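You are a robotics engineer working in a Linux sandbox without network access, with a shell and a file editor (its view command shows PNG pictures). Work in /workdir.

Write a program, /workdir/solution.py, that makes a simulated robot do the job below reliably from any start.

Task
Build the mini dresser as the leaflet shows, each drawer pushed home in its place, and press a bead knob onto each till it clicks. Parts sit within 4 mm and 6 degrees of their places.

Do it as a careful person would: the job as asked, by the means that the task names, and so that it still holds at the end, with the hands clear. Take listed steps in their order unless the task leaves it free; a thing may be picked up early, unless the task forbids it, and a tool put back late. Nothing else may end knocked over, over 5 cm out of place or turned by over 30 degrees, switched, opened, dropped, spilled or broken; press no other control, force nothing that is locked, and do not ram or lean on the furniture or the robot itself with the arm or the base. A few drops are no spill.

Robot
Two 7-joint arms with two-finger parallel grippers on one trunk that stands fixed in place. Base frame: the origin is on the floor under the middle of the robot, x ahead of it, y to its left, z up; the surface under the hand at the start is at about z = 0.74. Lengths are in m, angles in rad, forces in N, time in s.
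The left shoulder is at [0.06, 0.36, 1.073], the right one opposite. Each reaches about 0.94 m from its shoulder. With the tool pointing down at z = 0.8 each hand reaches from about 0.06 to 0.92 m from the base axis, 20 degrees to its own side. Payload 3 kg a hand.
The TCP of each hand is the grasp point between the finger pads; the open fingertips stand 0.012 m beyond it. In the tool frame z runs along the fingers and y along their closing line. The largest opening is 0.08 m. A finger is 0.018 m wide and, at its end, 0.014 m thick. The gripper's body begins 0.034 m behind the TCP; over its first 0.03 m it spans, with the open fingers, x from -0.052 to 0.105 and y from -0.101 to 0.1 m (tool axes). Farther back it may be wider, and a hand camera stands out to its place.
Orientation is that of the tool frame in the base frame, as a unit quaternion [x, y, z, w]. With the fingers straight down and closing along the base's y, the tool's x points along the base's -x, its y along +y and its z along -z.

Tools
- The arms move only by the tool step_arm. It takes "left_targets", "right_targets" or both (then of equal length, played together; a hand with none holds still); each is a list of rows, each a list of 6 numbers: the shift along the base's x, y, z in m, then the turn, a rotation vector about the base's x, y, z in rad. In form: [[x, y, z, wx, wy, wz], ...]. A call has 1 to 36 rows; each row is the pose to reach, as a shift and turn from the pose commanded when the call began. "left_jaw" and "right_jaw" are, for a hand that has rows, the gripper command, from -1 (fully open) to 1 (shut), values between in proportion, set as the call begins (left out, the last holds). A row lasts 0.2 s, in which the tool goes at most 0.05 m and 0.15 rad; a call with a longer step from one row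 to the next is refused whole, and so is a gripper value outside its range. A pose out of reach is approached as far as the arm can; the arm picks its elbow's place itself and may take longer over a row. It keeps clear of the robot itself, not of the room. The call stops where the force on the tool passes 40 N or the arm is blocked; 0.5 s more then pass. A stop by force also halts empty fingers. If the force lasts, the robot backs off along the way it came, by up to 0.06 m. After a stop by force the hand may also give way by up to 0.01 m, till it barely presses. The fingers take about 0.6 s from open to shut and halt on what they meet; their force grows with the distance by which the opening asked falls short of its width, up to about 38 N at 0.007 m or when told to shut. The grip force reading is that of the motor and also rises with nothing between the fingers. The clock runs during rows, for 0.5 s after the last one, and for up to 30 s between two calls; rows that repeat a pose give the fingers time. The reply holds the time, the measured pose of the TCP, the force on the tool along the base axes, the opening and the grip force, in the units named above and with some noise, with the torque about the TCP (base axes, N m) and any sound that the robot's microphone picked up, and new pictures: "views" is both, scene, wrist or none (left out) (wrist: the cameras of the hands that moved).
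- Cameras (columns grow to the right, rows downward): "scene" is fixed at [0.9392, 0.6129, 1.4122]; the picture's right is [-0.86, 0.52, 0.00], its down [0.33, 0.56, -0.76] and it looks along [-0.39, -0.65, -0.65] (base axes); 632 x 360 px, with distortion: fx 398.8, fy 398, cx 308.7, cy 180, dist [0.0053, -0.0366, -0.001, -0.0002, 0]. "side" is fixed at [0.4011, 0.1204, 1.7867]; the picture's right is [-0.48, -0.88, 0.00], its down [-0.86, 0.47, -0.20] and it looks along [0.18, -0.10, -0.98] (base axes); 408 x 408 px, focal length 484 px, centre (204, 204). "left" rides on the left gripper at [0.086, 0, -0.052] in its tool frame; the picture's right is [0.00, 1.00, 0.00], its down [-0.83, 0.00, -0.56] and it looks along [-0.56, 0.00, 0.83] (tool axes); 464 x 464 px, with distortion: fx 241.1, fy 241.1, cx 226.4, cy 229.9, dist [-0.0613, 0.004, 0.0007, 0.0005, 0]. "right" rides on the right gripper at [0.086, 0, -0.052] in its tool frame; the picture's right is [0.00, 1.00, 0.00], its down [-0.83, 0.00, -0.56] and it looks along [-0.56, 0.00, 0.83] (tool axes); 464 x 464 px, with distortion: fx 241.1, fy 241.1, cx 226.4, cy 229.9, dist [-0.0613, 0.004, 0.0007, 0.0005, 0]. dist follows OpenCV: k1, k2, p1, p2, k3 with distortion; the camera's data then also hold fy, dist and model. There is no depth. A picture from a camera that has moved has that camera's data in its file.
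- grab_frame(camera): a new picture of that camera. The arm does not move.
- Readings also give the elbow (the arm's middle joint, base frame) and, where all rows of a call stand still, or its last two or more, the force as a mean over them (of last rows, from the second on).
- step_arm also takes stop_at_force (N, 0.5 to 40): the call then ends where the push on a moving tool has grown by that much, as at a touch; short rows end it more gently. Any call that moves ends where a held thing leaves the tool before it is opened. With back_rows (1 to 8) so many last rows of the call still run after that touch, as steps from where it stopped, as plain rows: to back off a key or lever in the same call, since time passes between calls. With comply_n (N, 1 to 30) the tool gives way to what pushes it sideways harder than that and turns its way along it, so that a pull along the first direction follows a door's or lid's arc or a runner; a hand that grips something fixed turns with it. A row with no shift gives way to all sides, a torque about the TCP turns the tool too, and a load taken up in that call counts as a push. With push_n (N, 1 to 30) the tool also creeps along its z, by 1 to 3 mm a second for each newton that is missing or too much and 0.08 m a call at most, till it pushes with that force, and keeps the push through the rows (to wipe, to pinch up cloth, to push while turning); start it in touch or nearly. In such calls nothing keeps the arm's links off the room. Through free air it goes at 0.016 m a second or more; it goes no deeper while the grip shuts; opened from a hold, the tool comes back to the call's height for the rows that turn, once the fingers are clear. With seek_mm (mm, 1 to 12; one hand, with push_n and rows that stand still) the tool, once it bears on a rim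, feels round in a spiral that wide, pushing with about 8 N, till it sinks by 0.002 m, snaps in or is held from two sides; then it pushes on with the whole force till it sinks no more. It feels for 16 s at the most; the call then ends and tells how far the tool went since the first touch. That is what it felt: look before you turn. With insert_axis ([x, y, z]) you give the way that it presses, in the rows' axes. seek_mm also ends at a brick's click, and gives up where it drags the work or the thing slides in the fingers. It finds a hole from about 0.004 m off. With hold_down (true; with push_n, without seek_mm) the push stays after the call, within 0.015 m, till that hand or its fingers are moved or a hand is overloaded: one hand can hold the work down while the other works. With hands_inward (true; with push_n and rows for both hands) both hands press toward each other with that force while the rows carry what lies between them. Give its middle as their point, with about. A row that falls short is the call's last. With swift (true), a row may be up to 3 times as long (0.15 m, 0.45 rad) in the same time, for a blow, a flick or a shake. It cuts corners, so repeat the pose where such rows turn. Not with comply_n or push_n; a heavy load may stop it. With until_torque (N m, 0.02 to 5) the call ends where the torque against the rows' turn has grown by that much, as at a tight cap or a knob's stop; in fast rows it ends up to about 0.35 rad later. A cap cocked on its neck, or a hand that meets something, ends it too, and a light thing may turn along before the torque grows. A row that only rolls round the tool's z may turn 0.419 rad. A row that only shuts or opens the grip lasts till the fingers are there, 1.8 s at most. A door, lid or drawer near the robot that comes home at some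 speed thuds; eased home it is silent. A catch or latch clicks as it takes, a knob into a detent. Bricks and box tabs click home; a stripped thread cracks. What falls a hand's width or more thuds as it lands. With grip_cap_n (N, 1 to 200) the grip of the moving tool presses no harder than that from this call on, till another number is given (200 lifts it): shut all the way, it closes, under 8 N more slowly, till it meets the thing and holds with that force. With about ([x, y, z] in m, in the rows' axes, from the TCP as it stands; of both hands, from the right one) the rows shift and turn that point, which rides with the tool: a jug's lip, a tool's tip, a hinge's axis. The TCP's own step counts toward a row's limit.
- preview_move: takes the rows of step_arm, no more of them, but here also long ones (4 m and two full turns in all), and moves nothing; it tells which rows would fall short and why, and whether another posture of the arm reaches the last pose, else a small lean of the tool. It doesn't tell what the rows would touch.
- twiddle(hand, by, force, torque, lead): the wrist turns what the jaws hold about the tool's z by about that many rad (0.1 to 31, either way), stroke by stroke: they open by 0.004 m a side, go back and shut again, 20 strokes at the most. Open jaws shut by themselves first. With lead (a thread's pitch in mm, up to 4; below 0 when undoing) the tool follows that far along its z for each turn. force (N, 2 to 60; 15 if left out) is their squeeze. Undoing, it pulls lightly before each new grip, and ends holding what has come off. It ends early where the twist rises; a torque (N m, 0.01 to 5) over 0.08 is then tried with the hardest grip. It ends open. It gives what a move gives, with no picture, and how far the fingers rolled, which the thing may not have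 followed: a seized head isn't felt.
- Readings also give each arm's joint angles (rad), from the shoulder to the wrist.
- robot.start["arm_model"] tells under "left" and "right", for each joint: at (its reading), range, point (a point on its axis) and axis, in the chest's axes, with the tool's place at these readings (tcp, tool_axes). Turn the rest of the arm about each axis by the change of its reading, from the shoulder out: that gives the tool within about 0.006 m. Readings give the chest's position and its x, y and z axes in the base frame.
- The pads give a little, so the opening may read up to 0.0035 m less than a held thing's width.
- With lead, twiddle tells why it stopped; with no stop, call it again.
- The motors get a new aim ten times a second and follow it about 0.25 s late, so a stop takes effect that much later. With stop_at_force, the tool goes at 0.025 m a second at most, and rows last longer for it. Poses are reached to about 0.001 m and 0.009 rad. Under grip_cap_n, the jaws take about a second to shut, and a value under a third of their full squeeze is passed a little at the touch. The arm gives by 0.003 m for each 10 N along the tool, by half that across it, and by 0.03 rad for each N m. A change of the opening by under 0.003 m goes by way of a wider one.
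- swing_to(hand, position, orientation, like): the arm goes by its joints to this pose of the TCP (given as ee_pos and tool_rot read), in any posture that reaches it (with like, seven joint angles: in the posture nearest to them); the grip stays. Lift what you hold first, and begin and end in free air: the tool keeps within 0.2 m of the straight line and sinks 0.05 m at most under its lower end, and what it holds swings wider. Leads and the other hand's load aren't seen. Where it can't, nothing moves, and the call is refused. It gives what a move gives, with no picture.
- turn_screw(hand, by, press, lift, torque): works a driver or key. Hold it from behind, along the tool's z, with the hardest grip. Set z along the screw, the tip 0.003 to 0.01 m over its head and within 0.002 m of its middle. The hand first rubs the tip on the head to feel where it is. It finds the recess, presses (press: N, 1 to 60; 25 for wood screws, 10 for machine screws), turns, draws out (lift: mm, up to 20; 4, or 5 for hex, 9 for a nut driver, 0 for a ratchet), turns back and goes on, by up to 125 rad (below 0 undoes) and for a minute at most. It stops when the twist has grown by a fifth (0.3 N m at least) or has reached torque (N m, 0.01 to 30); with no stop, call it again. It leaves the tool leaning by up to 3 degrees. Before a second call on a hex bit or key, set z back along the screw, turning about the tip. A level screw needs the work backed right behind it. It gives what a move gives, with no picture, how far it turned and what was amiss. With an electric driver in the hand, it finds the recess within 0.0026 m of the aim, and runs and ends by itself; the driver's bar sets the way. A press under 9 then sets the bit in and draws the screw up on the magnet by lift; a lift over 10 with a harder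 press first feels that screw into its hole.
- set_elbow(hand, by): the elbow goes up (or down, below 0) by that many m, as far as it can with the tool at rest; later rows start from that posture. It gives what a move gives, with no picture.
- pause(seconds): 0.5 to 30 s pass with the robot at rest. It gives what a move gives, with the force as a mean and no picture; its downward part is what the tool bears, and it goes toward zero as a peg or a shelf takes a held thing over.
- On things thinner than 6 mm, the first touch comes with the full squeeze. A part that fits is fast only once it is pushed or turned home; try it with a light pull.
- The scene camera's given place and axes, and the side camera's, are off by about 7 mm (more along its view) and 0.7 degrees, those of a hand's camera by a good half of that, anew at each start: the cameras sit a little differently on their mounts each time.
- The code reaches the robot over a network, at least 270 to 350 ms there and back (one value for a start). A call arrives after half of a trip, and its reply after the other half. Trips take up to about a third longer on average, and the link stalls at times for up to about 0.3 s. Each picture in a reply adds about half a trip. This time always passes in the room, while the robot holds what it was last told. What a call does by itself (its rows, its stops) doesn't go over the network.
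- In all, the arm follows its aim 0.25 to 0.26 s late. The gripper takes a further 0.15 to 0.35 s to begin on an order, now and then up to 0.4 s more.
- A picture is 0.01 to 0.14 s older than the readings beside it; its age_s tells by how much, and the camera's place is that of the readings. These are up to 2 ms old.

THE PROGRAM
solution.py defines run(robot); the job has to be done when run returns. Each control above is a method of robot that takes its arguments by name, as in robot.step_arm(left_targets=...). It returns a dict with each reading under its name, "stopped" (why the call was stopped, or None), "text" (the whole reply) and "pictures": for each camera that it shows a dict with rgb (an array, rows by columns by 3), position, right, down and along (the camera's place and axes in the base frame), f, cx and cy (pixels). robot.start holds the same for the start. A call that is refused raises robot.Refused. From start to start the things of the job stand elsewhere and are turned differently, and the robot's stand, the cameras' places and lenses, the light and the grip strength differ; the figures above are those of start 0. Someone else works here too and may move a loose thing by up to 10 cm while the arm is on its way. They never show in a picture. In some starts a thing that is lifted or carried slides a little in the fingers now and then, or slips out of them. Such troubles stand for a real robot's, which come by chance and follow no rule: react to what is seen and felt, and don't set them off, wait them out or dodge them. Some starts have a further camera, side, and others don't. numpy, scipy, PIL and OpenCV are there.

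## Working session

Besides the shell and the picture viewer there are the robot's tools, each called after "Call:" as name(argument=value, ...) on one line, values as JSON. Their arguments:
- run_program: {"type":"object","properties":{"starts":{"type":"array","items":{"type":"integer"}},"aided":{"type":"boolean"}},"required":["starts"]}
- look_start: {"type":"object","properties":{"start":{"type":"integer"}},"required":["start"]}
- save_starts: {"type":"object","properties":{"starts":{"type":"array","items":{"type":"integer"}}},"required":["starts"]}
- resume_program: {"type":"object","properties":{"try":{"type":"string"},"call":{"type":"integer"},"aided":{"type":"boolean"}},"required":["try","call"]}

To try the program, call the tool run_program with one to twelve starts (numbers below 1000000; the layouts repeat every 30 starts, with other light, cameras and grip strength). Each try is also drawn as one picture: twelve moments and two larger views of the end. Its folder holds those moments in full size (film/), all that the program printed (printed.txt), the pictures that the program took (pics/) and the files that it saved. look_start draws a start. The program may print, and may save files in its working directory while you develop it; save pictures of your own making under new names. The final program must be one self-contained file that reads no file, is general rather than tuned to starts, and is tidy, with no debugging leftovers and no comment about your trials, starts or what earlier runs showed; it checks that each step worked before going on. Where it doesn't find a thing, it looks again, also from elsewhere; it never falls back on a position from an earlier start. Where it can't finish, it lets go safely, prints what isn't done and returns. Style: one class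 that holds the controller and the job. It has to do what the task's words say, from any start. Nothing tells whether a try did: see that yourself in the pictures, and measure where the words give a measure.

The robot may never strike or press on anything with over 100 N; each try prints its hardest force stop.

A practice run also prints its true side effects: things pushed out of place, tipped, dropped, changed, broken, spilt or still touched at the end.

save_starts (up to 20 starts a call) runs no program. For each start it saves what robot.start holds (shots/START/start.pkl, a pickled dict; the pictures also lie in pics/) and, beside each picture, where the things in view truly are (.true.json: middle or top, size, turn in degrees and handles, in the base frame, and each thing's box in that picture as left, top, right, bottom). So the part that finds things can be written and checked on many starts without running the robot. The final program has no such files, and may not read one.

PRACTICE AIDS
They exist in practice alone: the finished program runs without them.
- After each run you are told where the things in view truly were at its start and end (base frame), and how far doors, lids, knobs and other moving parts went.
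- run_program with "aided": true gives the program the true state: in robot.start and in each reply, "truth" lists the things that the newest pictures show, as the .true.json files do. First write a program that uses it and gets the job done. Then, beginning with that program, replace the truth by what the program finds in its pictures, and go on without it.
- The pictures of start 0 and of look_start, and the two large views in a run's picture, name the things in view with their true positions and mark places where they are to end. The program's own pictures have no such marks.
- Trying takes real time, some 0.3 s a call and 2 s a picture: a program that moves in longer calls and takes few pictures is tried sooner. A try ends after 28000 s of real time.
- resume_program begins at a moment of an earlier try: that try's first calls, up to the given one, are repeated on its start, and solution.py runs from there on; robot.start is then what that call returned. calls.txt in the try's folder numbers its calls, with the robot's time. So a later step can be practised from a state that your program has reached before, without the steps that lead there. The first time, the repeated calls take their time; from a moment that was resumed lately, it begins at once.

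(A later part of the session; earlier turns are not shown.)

View /workdir/w/m1.png

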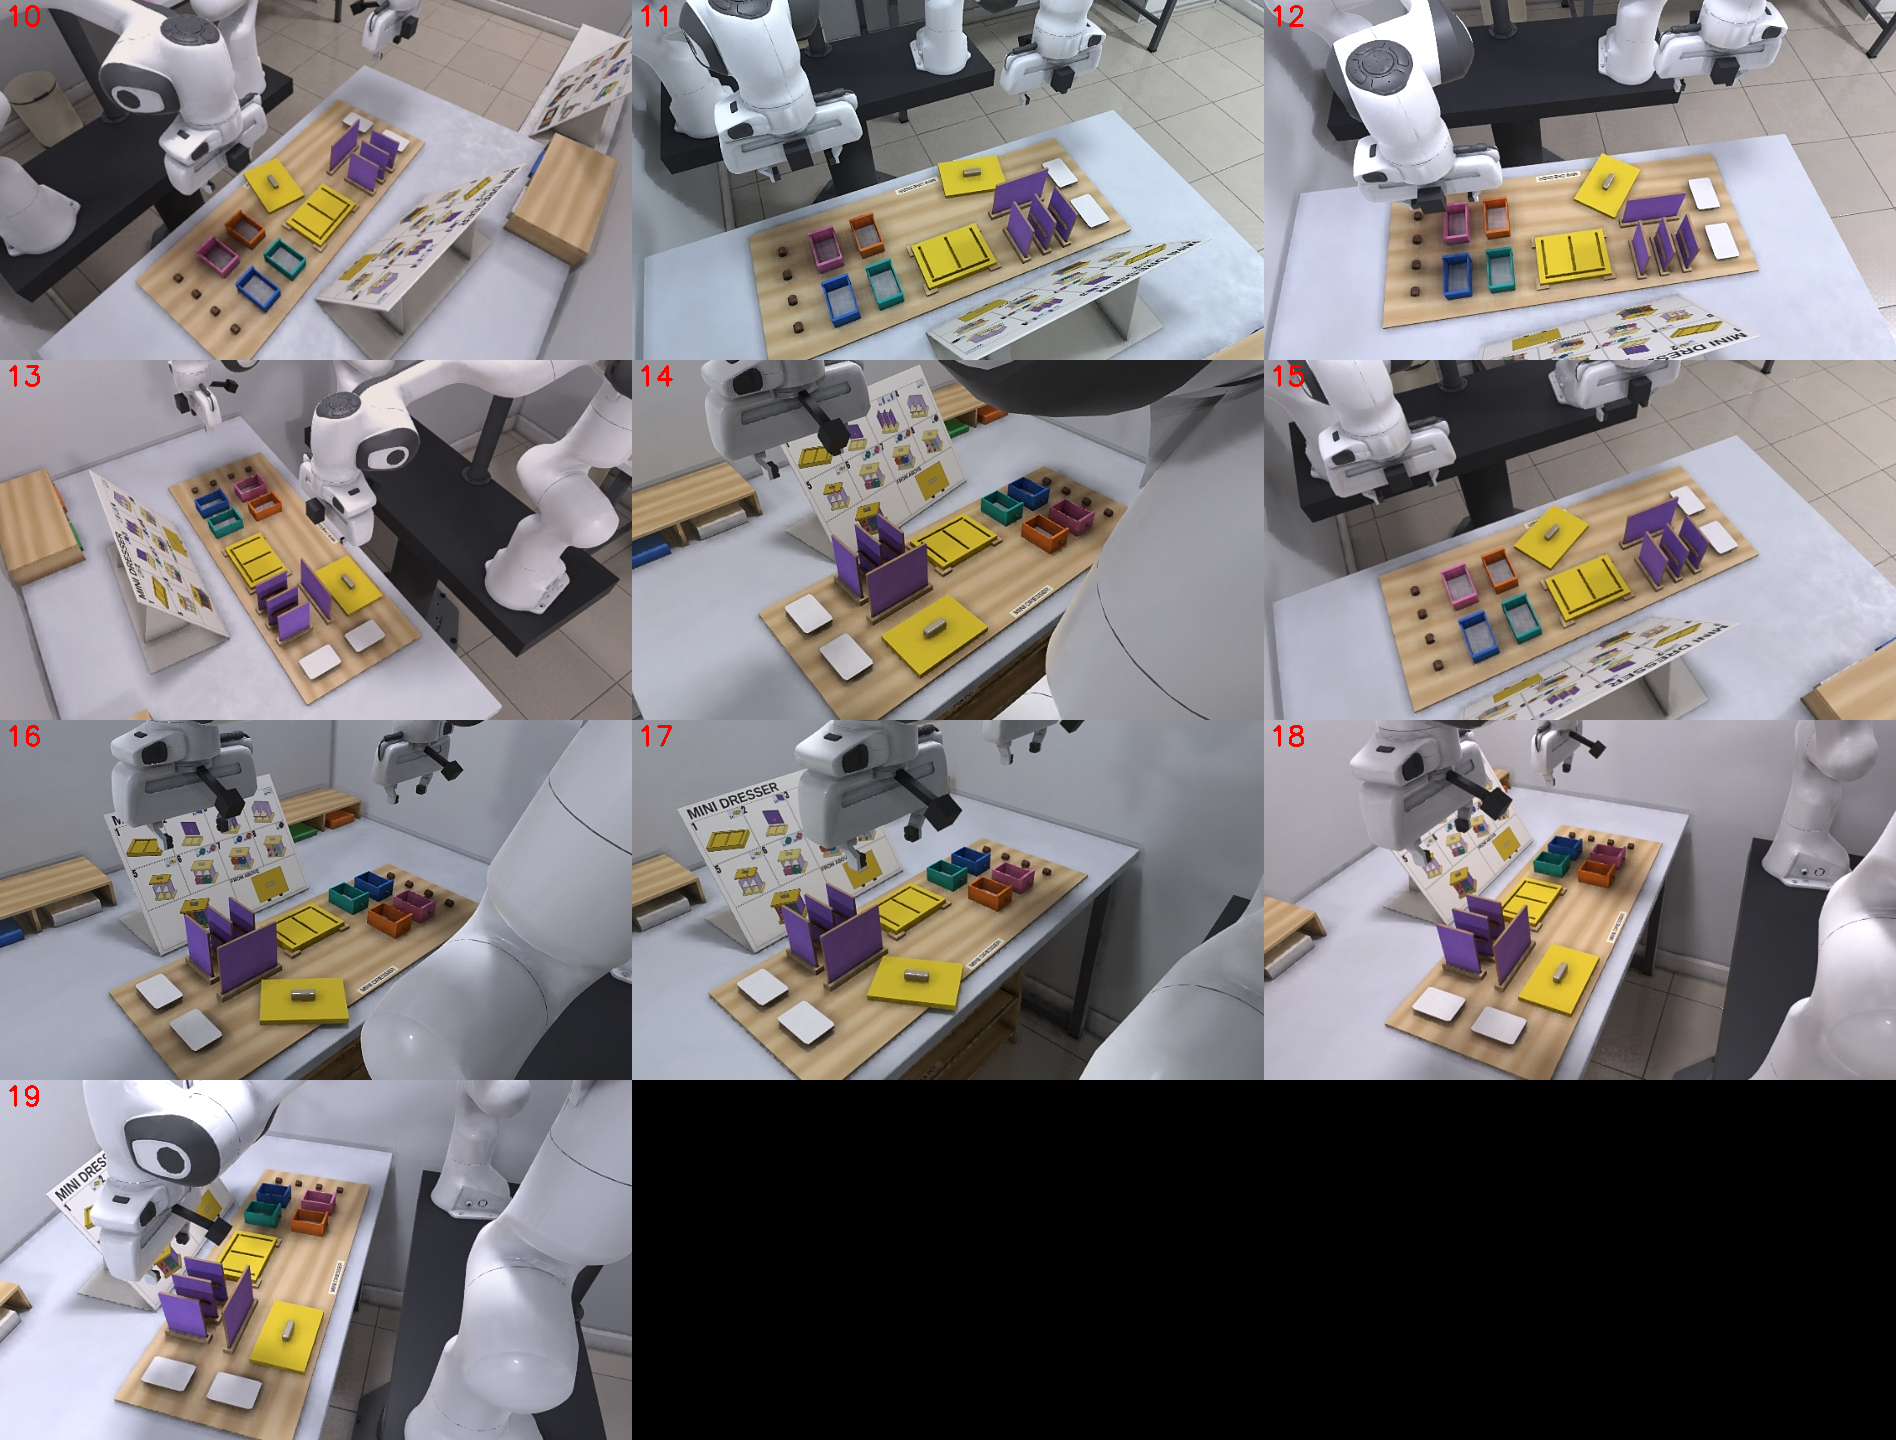

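```bash
cd /workdir; cat > w/head.py <<'E'
import numpy as np, pickle
from scipy.spatial.transform import Rotation as Rot
def RV(v): return Rot.from_rotvec(v).as_matrix()
DOWN=np.diag([-1.,1,-1])
def ori(yaw=0,tilt=0,roll=0):
    """tool down, turned by yaw about z, then tipped forward (+x) by tilt; degrees"""
    return RV([np.radians(roll),0,0])@RV([0,-np.radians(tilt),0])@RV([0,0,np.radians(yaw)])@DOWN
class X:
    def __init__(s,robot):
        s.r=robot; s.last=robot.start; s.cmd={}; s.log=[]
        for h in('left','right'): s.sync(h)
    def pose(s,h): return np.array(s.last[h+'_ee_pos']),Rot.from_quat(s.last[h+'_tool_rot']).as_matrix()
    def sync(s,h): s.cmd[h]=s.pose(h)
    def move(s,h,p=None,R=None,step=0.04,turn=0.13,jaw=None,hold=0,**kw):
        p0,R0=s.cmd[h]
        p=p0 if p is None else np.array(p,float); R=R0 if R is None else R
        w=Rot.from_matrix(R@R0.T).as_rotvec(); d=p-p0
        n=max(1,int(np.ceil(max(np.linalg.norm(d)/step,np.linalg.norm(w)/turn))))
        if n+hold>36:
            s.move(h,p0+d/2,RV(w/2)@R0,step,turn,jaw)
            return s.move(h,p,R,step,turn,None,hold,**kw)
        rows=[list(np.r_[d,w]*min(1,(i+1)/n)) for i in range(n+hold)]
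        a={h+'_targets':[[float(x) for x in r] for r in rows]}
        if jaw is not None: a[h+'_jaw']=float(jaw)
        s.last=s.r.step_arm(**a,**kw)
        s.cmd[h]=(p,R)
        if s.last['stopped']: s.sync(h)
        q,Q=s.pose(h)
        print(h,'->',p.round(4),'err mm',((q-p)*1e3).round(1),'deg',np.degrees(Rot.from_matrix(Q@R.T).as_rotvec()).round(2),'F',s.last[h+'_wrist_force'],'w',s.last[h+'_gripper_width'],'t',s.last['time_s'],'STOP '+str(s.last['stopped']) if s.last['stopped'] else '')
        return s.last
    def snap(s,cam,tag=''):
        r=s.r.grab_frame(camera=cam)
        s.log.append((tag,cam,r,dict(s.last)))
        return r
    def save(s,name='log.pkl'): pickle.dump(s.log,open(name,'wb'))
    def aim(s,h,target,dist,R,**kw):
        along=R@np.array([-.562,0,.827]); cam=np.array(target)-dist*along
        return s.move(h,cam-R@np.array([.086,0,-.052]),R,**kw)
E
cat w/head.py > solution.py; cat >> solution.py <<'E'
def run(robot):
    x=X(robot)
    print(robot.start['truth'])
    O=np.array([0.685,-0.005,0])
    x.move('left',[0.45,0.42,1.05])
    r=x.snap('left'); print(r['text']); print(r.keys())
    # leaflet
    for y in(-0.12,0.0,0.1):
        x.move('right',[0.76,y,1.0],ori(0,25),hold=1); x.snap('right','leaf')
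    print(x.last['text'])
    for y in(0.1,0.0,-0.12):
        x.move('right',[0.78,y,0.93],ori(0,25),hold=1); x.snap('right','leaf')
    x.move('right',[0.7,-0.1,0.95],ori(0,0))
    x.move('right',O+[0.0,0,0.84],ori(0,0),hold=1); x.snap('right','plinth')
    x.move('right',O+[0.0,-0.1,0.86],ori(0,0))
    x.move('right',O+[-0.02,-0.155,0.83],ori(0,0),hold=1); x.snap('right','drawer')
    x.move('right',O+[-0.13,-0.335,0.85],ori(0,0))
    x.move('right',O+[-0.13,-0.335,0.79],ori(0,0),hold=1); x.snap('right','bead')
    x.move('right',O+[-0.13,-0.335,0.95],ori(0,0))
    x.move('left',O+[0.05,0.19,0.95],ori(0,0),hold=1); x.snap('left','panels')
    x.move('left',O+[0.06,0.19,0.89],ori(0,0),hold=1); x.snap('left','panels')
    x.move('left',O+[0.0,0.34,0.95],ori(0,0))
    x.move('left',O+[-0.1,0.4,0.82],ori(0,0),hold=1); x.snap('left','shelf')
    x.move('left',O+[-0.1,0.4,0.95],ori(0,0))
    x.move('left',O+[0.02,0.2,0.92],ori(-90,0),hold=1); x.snap('left','panels')
    x.move('left',O+[0.02,0.15,0.92],ori(90,0),hold=1); x.snap('left','panels')
    x.save()
E
```

```text
(no output)
```

Call:
run_program(starts=[0], aided=true)

```text
start 0: the program ran to its end; ended at 53 s after 36 calls; force stops 0; side effects: none; picture: runs/003_start0/film.png
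truly, at the start (base frame, m): side panel middle [0.71, 0.232, 0.805], turned 0.0 degrees; middle panel middle [0.71, 0.185, 0.805], turned 0.0 degrees; side panel middle [0.71, 0.138, 0.805], turned -180.0 degrees; wide panel middle [0.62, 0.185, 0.805], turned -90.0 degrees; card shelf middle [0.7, 0.33, 0.759], turned -90.0 degrees; card shelf middle [0.575, 0.33, 0.759], turned -90.0 degrees; dresser top middle [0.51, -0.033, 0.761], turned -176.0 degrees; card drawer middle [0.568, -0.25, 0.769], turned -90.0 degrees; card drawer middle [0.693, -0.16, 0.769], turned -90.0 degrees; card drawer middle [0.568, -0.16, 0.769], turned -90.0 degrees; card drawer middle [0.693, -0.25, 0.769], turned -90.0 degrees; bead knob middle [0.712, -0.34, 0.756], turned -90.0 degrees; bead knob middle [0.652, -0.34, 0.756], turned -90.0 degrees; bead knob middle [0.592, -0.34, 0.756], turned -90.0 degrees; bead knob middle [0.532, -0.34, 0.756], turned -90.0 degrees; mini dresser board middle [0.615, -0.005, 0.75], turned -90.0 degrees
truly, at the end (base frame, m): side panel middle [0.71, 0.232, 0.805], turned 0.0 degrees; middle panel middle [0.71, 0.185, 0.805], turned 0.0 degrees; side panel middle [0.71, 0.138, 0.805], turned -180.0 degrees; wide panel middle [0.62, 0.185, 0.805], turned -90.0 degrees; card shelf middle [0.7, 0.33, 0.759], turned -90.0 degrees; card shelf middle [0.575, 0.33, 0.759], turned -90.0 degrees; dresser top middle [0.51, -0.033, 0.761], turned -176.0 degrees; card drawer middle [0.568, -0.25, 0.769], turned -90.0 degrees; card drawer middle [0.693, -0.16, 0.769], turned -90.0 degrees; card drawer middle [0.568, -0.16, 0.769], turned -90.0 degrees; card drawer middle [0.693, -0.25, 0.769], turned -90.0 degrees; bead knob middle [0.712, -0.34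, 0.756], turned -90.0 degrees; bead knob middle [0.652, -0.34, 0.756], turned -90.0 degrees; bead knob middle [0.592, -0.34, 0.756], turned -90.0 degrees; bead knob middle [0.532, -0.34, 0.756], turned -90.0 degrees; grooved plinth middle [0.685, -0.005, 0.757], turned -90.0 degrees
rce: 0.1
left_joint angles: [-0.07, -0.442, -0.079, 2.58, -0.04, 1.004, -0.119]
left_elbow: [0.0011, 0.3615, 1.396]
right_ee_pos: [0.7595, 0.1019, 1.0013]
right_tool_rot: [0.002, 0.977, 0.0, 0.215]
right_wrist_force: [0.5, 0.2, -0.2]
right_ft_torque: [-0.01, -0.02, -0.04]
right_gripper_width: 0.0799
right_grasp_force: 0.0
right_joint angles: [0.597, 0.873, 0.047, 1.037, -0.363, 0.902, 0.801]
right_elbow: [0.3017, -0.1904, 1.2136]
right joints allow a turn about the tool's z of: [1.396, -4.538]
chest position: [0.0, 0.0003, 1.073]
chest axes: [[1.0, 0.0001, 0.0], [-0.0001, 1.0, 0.0], [0.0, 0.0, 1.0]]
right -> [0.78 0.1  0.93] err mm [ 0.1  2.  -0.8] deg [ 0.05  0.18 -0.22] F [-0.6, -0.2, -0.5] w 0.0799 t 11.7 
right -> [0.78 0.   0.93] err mm [-0.1 -0.4 -0.2] deg [ 0.05  0.18 -0.22] F [-0.6, -0.4, 1.3] w 0.0799 t 14.1 
right -> [ 0.78 -0.12  0.93] err mm [ 0.1 -1.5  1. ] deg [ 0.05  0.18 -0.22] F [0.6, -0.4, 0.3] w 0.0799 t 16.4 
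right -> [ 0.7  -0.1   0.95] err mm [ 0.5 -1.  -0.5] deg [ 0.11 -0.23  0.11] F [0.0, 0.3, 0.6] w 0.0799 t 18.6 
right -> [ 0.685 -0.005  0.84 ] err mm [-1.  -0.2 -0.8] deg [0.   0.   0.11] F [-1.1, 0.6, 0.4] w 0.0799 t 20.5 
right -> [ 0.685 -0.105  0.86 ] err mm [-1.3 -1.7  2.5] deg [ 0.23 -0.11  0.11] F [-0.5, 1.0, 0.2] w 0.0799 t 22.5 
right -> [ 0.665 -0.16   0.83 ] err mm [ 0.5 -1.6  0.6] deg [ 0.11 -0.11  0.  ] F [0.5, 0.2, -0.1] w 0.0799 t 24.0 
right -> [ 0.555 -0.34   0.85 ] err mm [0.7 0.5 0.5] deg [ 0.23 -0.11  0.11] F [-0.1, 0.1, 0.6] w 0.0799 t 26.6 
right -> [ 0.555 -0.34   0.79 ] err mm [-0.1  0.4 -0.2] deg [0.11 0.   0.11] F [-0.2, 0.4, -0.1] w 0.0799 t 28.1 
right -> [ 0.555 -0.34   0.95 ] err mm [1.5 0.6 0.3] deg [ 0.11 -0.11  0.  ] F [0.3, -0.1, -0.1] w 0.0799 t 30.3 
left -> [0.735 0.185 0.95 ] err mm [ 0.3 -0.1  0.3] deg [0. 0. 0.] F [0.5, -0.3, -0.6] w 0.0802 t 33.5 
left -> [0.745 0.185 0.89 ] err mm [ 1.6 -2.  -0.9] deg [0. 0. 0.] F [-0.2, -0.3, 0.6] w 0.0802 t 35.6 
left -> [0.685 0.335 0.95 ] err mm [ 1.4 -1.8  0.1] deg [-0.11 -0.11 -0.11] F [-0.5, -0.5, -0.4] w 0.0802 t 38.0 
left -> [0.585 0.395 0.82 ] err mm [-0.  -1.   0.6] deg [0.   0.   0.11] F [0.6, 0.5, 0.7] w 0.0802 t 40.0 
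left -> [0.585 0.395 0.95 ] err mm [-0.2  0.2 -1.3] deg [0. 0. 0.] F [-0.1, 0.6, -0.6] w 0.0802 t 42.2 
left -> [0.705 0.195 0.92 ] err mm [ 0.4 -0.7 -0.2] deg [-0.16 -0.   -0.16] F [0.5, 0.0, -0.4] w 0.0802 t 45.9 
left -> [0.705 0.145 0.92 ] err mm [-0.3 -0.4 -0.3] deg [-0.08  0.24 -0.16] F [0.1, -0.1, -0.6] w 0.0802 t 52.6
```

```bash
cd /workdir; ls -R runs/003_start0 | head -80; head -c 5000 runs/003_start0/printed.txt | tail -c 2500; cat runs/003_start0/calls.txt | head
```

```text
runs/003_start0:
calls.txt
film
film.png
log.pkl
pics
printed.txt
solution.py

runs/003_start0/film:
00_0s.png
01_6s.png
02_12s.png
03_12s.png
04_19s.png
05_24s.png
06_30s.png
07_36s.png
08_42s.png
09_42s.png
10_53s.png
11_53s.png

runs/003_start0/pics:
000_left.json
000_left.png
000_right.json
000_right.png
000_scene.json
000_scene.png
000_side.json
000_side.png
002_left.json
002_left.png
004_right.json
004_right.png
007_right.json
007_right.png
009_right.json
009_right.png
012_right.json
012_right.png
014_right.json
014_right.png
016_right.json
016_right.png
020_right.json
020_right.png
024_right.json
024_right.png
027_right.json
027_right.png
031_left.json
031_left.png
034_left.json
034_left.png
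037_left.json
037_left.png
041_left.json
041_left.png
044_left.json
044_left.png
-0.5  0.7] deg [ 0.05  0.18 -0.22] F [-0.2, 0.0, 0.6] w 0.0799 t 5.0 
right -> [0.76 0.   1.  ] err mm [-0.8  1.2  1.6] deg [ 0.05  0.18 -0.22] F [-0.2, -0.5, 0.1] w 0.0799 t 7.3 
right -> [0.76 0.1  1.  ] err mm [-0.5  1.9  1.3] deg [ 0.05  0.18 -0.22] F [0.5, 0.2, -0.2] w 0.0799 t 9.7 
time_s: 9.7
left_ee_pos: [0.4513, 0.4197, 1.0503]
left_tool_rot: [-0.001, 1.0, 0.0, 0.0]
left_wrist_force: [-0.4, -0.9, -0.1]
left_ft_torque: [0.04, 0.01, 0.01]
left_gripper_width: 0.0802
left_grasp_force: 0.1
left_joint angles: [-0.07, -0.442, -0.079, 2.58, -0.04, 1.004, -0.119]
left_elbow: [0.0011, 0.3615, 1.396]
right_ee_pos: [0.7595, 0.1019, 1.0013]
right_tool_rot: [0.002, 0.977, 0.0, 0.215]
right_wrist_force: [0.5, 0.2, -0.2]
right_ft_torque: [-0.01, -0.02, -0.04]
right_gripper_width: 0.0799
right_grasp_force: 0.0
right_joint angles: [0.597, 0.873, 0.047, 1.037, -0.363, 0.902, 0.801]
right_elbow: [0.3017, -0.1904, 1.2136]
right joints allow a turn about the tool's z of: [1.396, -4.538]
chest position: [0.0, 0.0003, 1.073]
chest axes: [[1.0, 0.0001, 0.0], [-0.0001, 1.0, 0.0], [0.0, 0.0, 1.0]]
right -> [0.78 0.1  0.93] err mm [ 0.1  2.  -0.8] deg [ 0.05  0.18 -0.22] F [-0.6, -0.2, -0.5] w 0.0799 t 11.7 
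right -> [0.78 0.   0.93] err mm [-0.1 -0.4 -0.2] deg [ 0.05  0.18 -0.22] F [-0.6, -0.4, 1.3] w 0.0799 t 14.1 
right -> [ 0.78 -0.12  0.93] err mm [ 0.1 -1.5  1. ] deg [ 0.05  0.18 -0.22] F [0.6, -0.4, 0.3] w 0.0799 t 16.4 
right -> [ 0.7  -0.1   0.95] err mm [ 0.5 -1.  -0.5] deg [ 0.11 -0.23  0.11] F [0.0, 0.3, 0.6] w 0.0799 t 18.6 
right -> [ 0.685 -0.005  0.84 ] err mm [-1.  -0.2 -0.8] deg [0.   0.   0.11] F [-1.1, 0.6, 0.4] w 0.0799 t 20.5 
right -> [ 0.685 -0.105  0.86 ] err mm [-1.3 -1.7  2.5] deg [ 0.23 -0.11  0.11] F [-0.5, 1.0, 0.2] w 0.0799 t 22.5 
right -> [ 0.665 -0.16   0.83 ] err mm [ 0.5 -1.6  0.6] deg [ 0.11 -0.11  0.  ] F [0.5, 0.2, -0.1] w 0.0799 t 24.0 
right -> [ 0.555 -0.34   0.85 ] err mm [0.7 0.5 0.5] deg [ 0.23 -0.11  0.11] F [-0.1, 0.1, 0.6] w 0.0799 t 26.6 
right -> [ 0.555 -0.34   0.79 ] err mm [-0.1  0.4 -0.2] deg [0.11 0.   0.11] F [-0.2, 0.4, -0.1] w 0.0799 t 28.1 
right -> [ 0.555 -0.34   0.95 ] err mm [1.5 0.6 0.3] deg [ 0.11 -0.11  0.  ] F [0.3, -0.1, -0.1] w 0.0799 t 30.3 
left -> [0.735 0.185 0.95 ] err mm [ 0.3 -0.1  0.3] deg [0. 0. 0.] F [0.5, -0.3, -0.6] w 0.0802 t 33.5 
left -> [0.745 0.185 0.89 ] err mm [ 1.6 -2.  -0.9] deg [0. 0. 0.] F [-0.2, -0.3, 0.6] w 0.0802 t 35.6 
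left -> [0.685 0.335 0.95 ] err mm [ 1.4 -1.8  0.1] deg [-0.11 1.8 s step_arm
2 2.2 s grab_frame
3 5.0 s step_arm
4 5.3 s grab_frame
5 7.3 s step_arm
6 7.7 s grab_frame
7 9.7 s step_arm
8 10.1 s grab_frame
9 11.7 s step_arm
10 12.1 s grab_frame
```

```bash
cd /workdir; cat > w/mont.py <<'E'
import sys,cv2,numpy as np,glob,os
# mont.py out scale cols rot files...
out,s,cols,rot=sys.argv[1],float(sys.argv[2]),int(sys.argv[3]),int(sys.argv[4])
ims=[]
for f in sys.argv[5:]:
    im=cv2.imread(f)
    if rot: im=im[::-1,::-1].copy()
    if ims: im=cv2.resize(im,ims[0].shape[1::-1],interpolation=cv2.INTER_CUBIC)
    else: im=cv2.resize(im,None,fx=s,fy=s,interpolation=cv2.INTER_CUBIC if s>1 else cv2.INTER_AREA)
    cv2.putText(im,os.path.basename(f)[:-4],(4,14),0,0.5,(0,0,255),1); ims.append(im)
while len(ims)%cols: ims.append(np.zeros_like(ims[0]))
cv2.imwrite(out,np.vstack([np.hstack(ims[i:i+cols]) for i in range(0,len(ims),cols)]))
E
P=runs/003_start0/pics; python3 w/mont.py w/a.png 2 2 1 $P/007_right.png $P/012_right.png $P/014_right.png $P/016_right.png
python3 w/mont.py w/b.png 2 2 1 $P/020_right.png $P/024_right.png $P/027_right.png $P/037_left.png
python3 w/mont.py w/c.png 2 2 1 $P/031_left.png $P/034_left.png $P/041_left.png $P/044_left.png
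```

```text
(no output)
```

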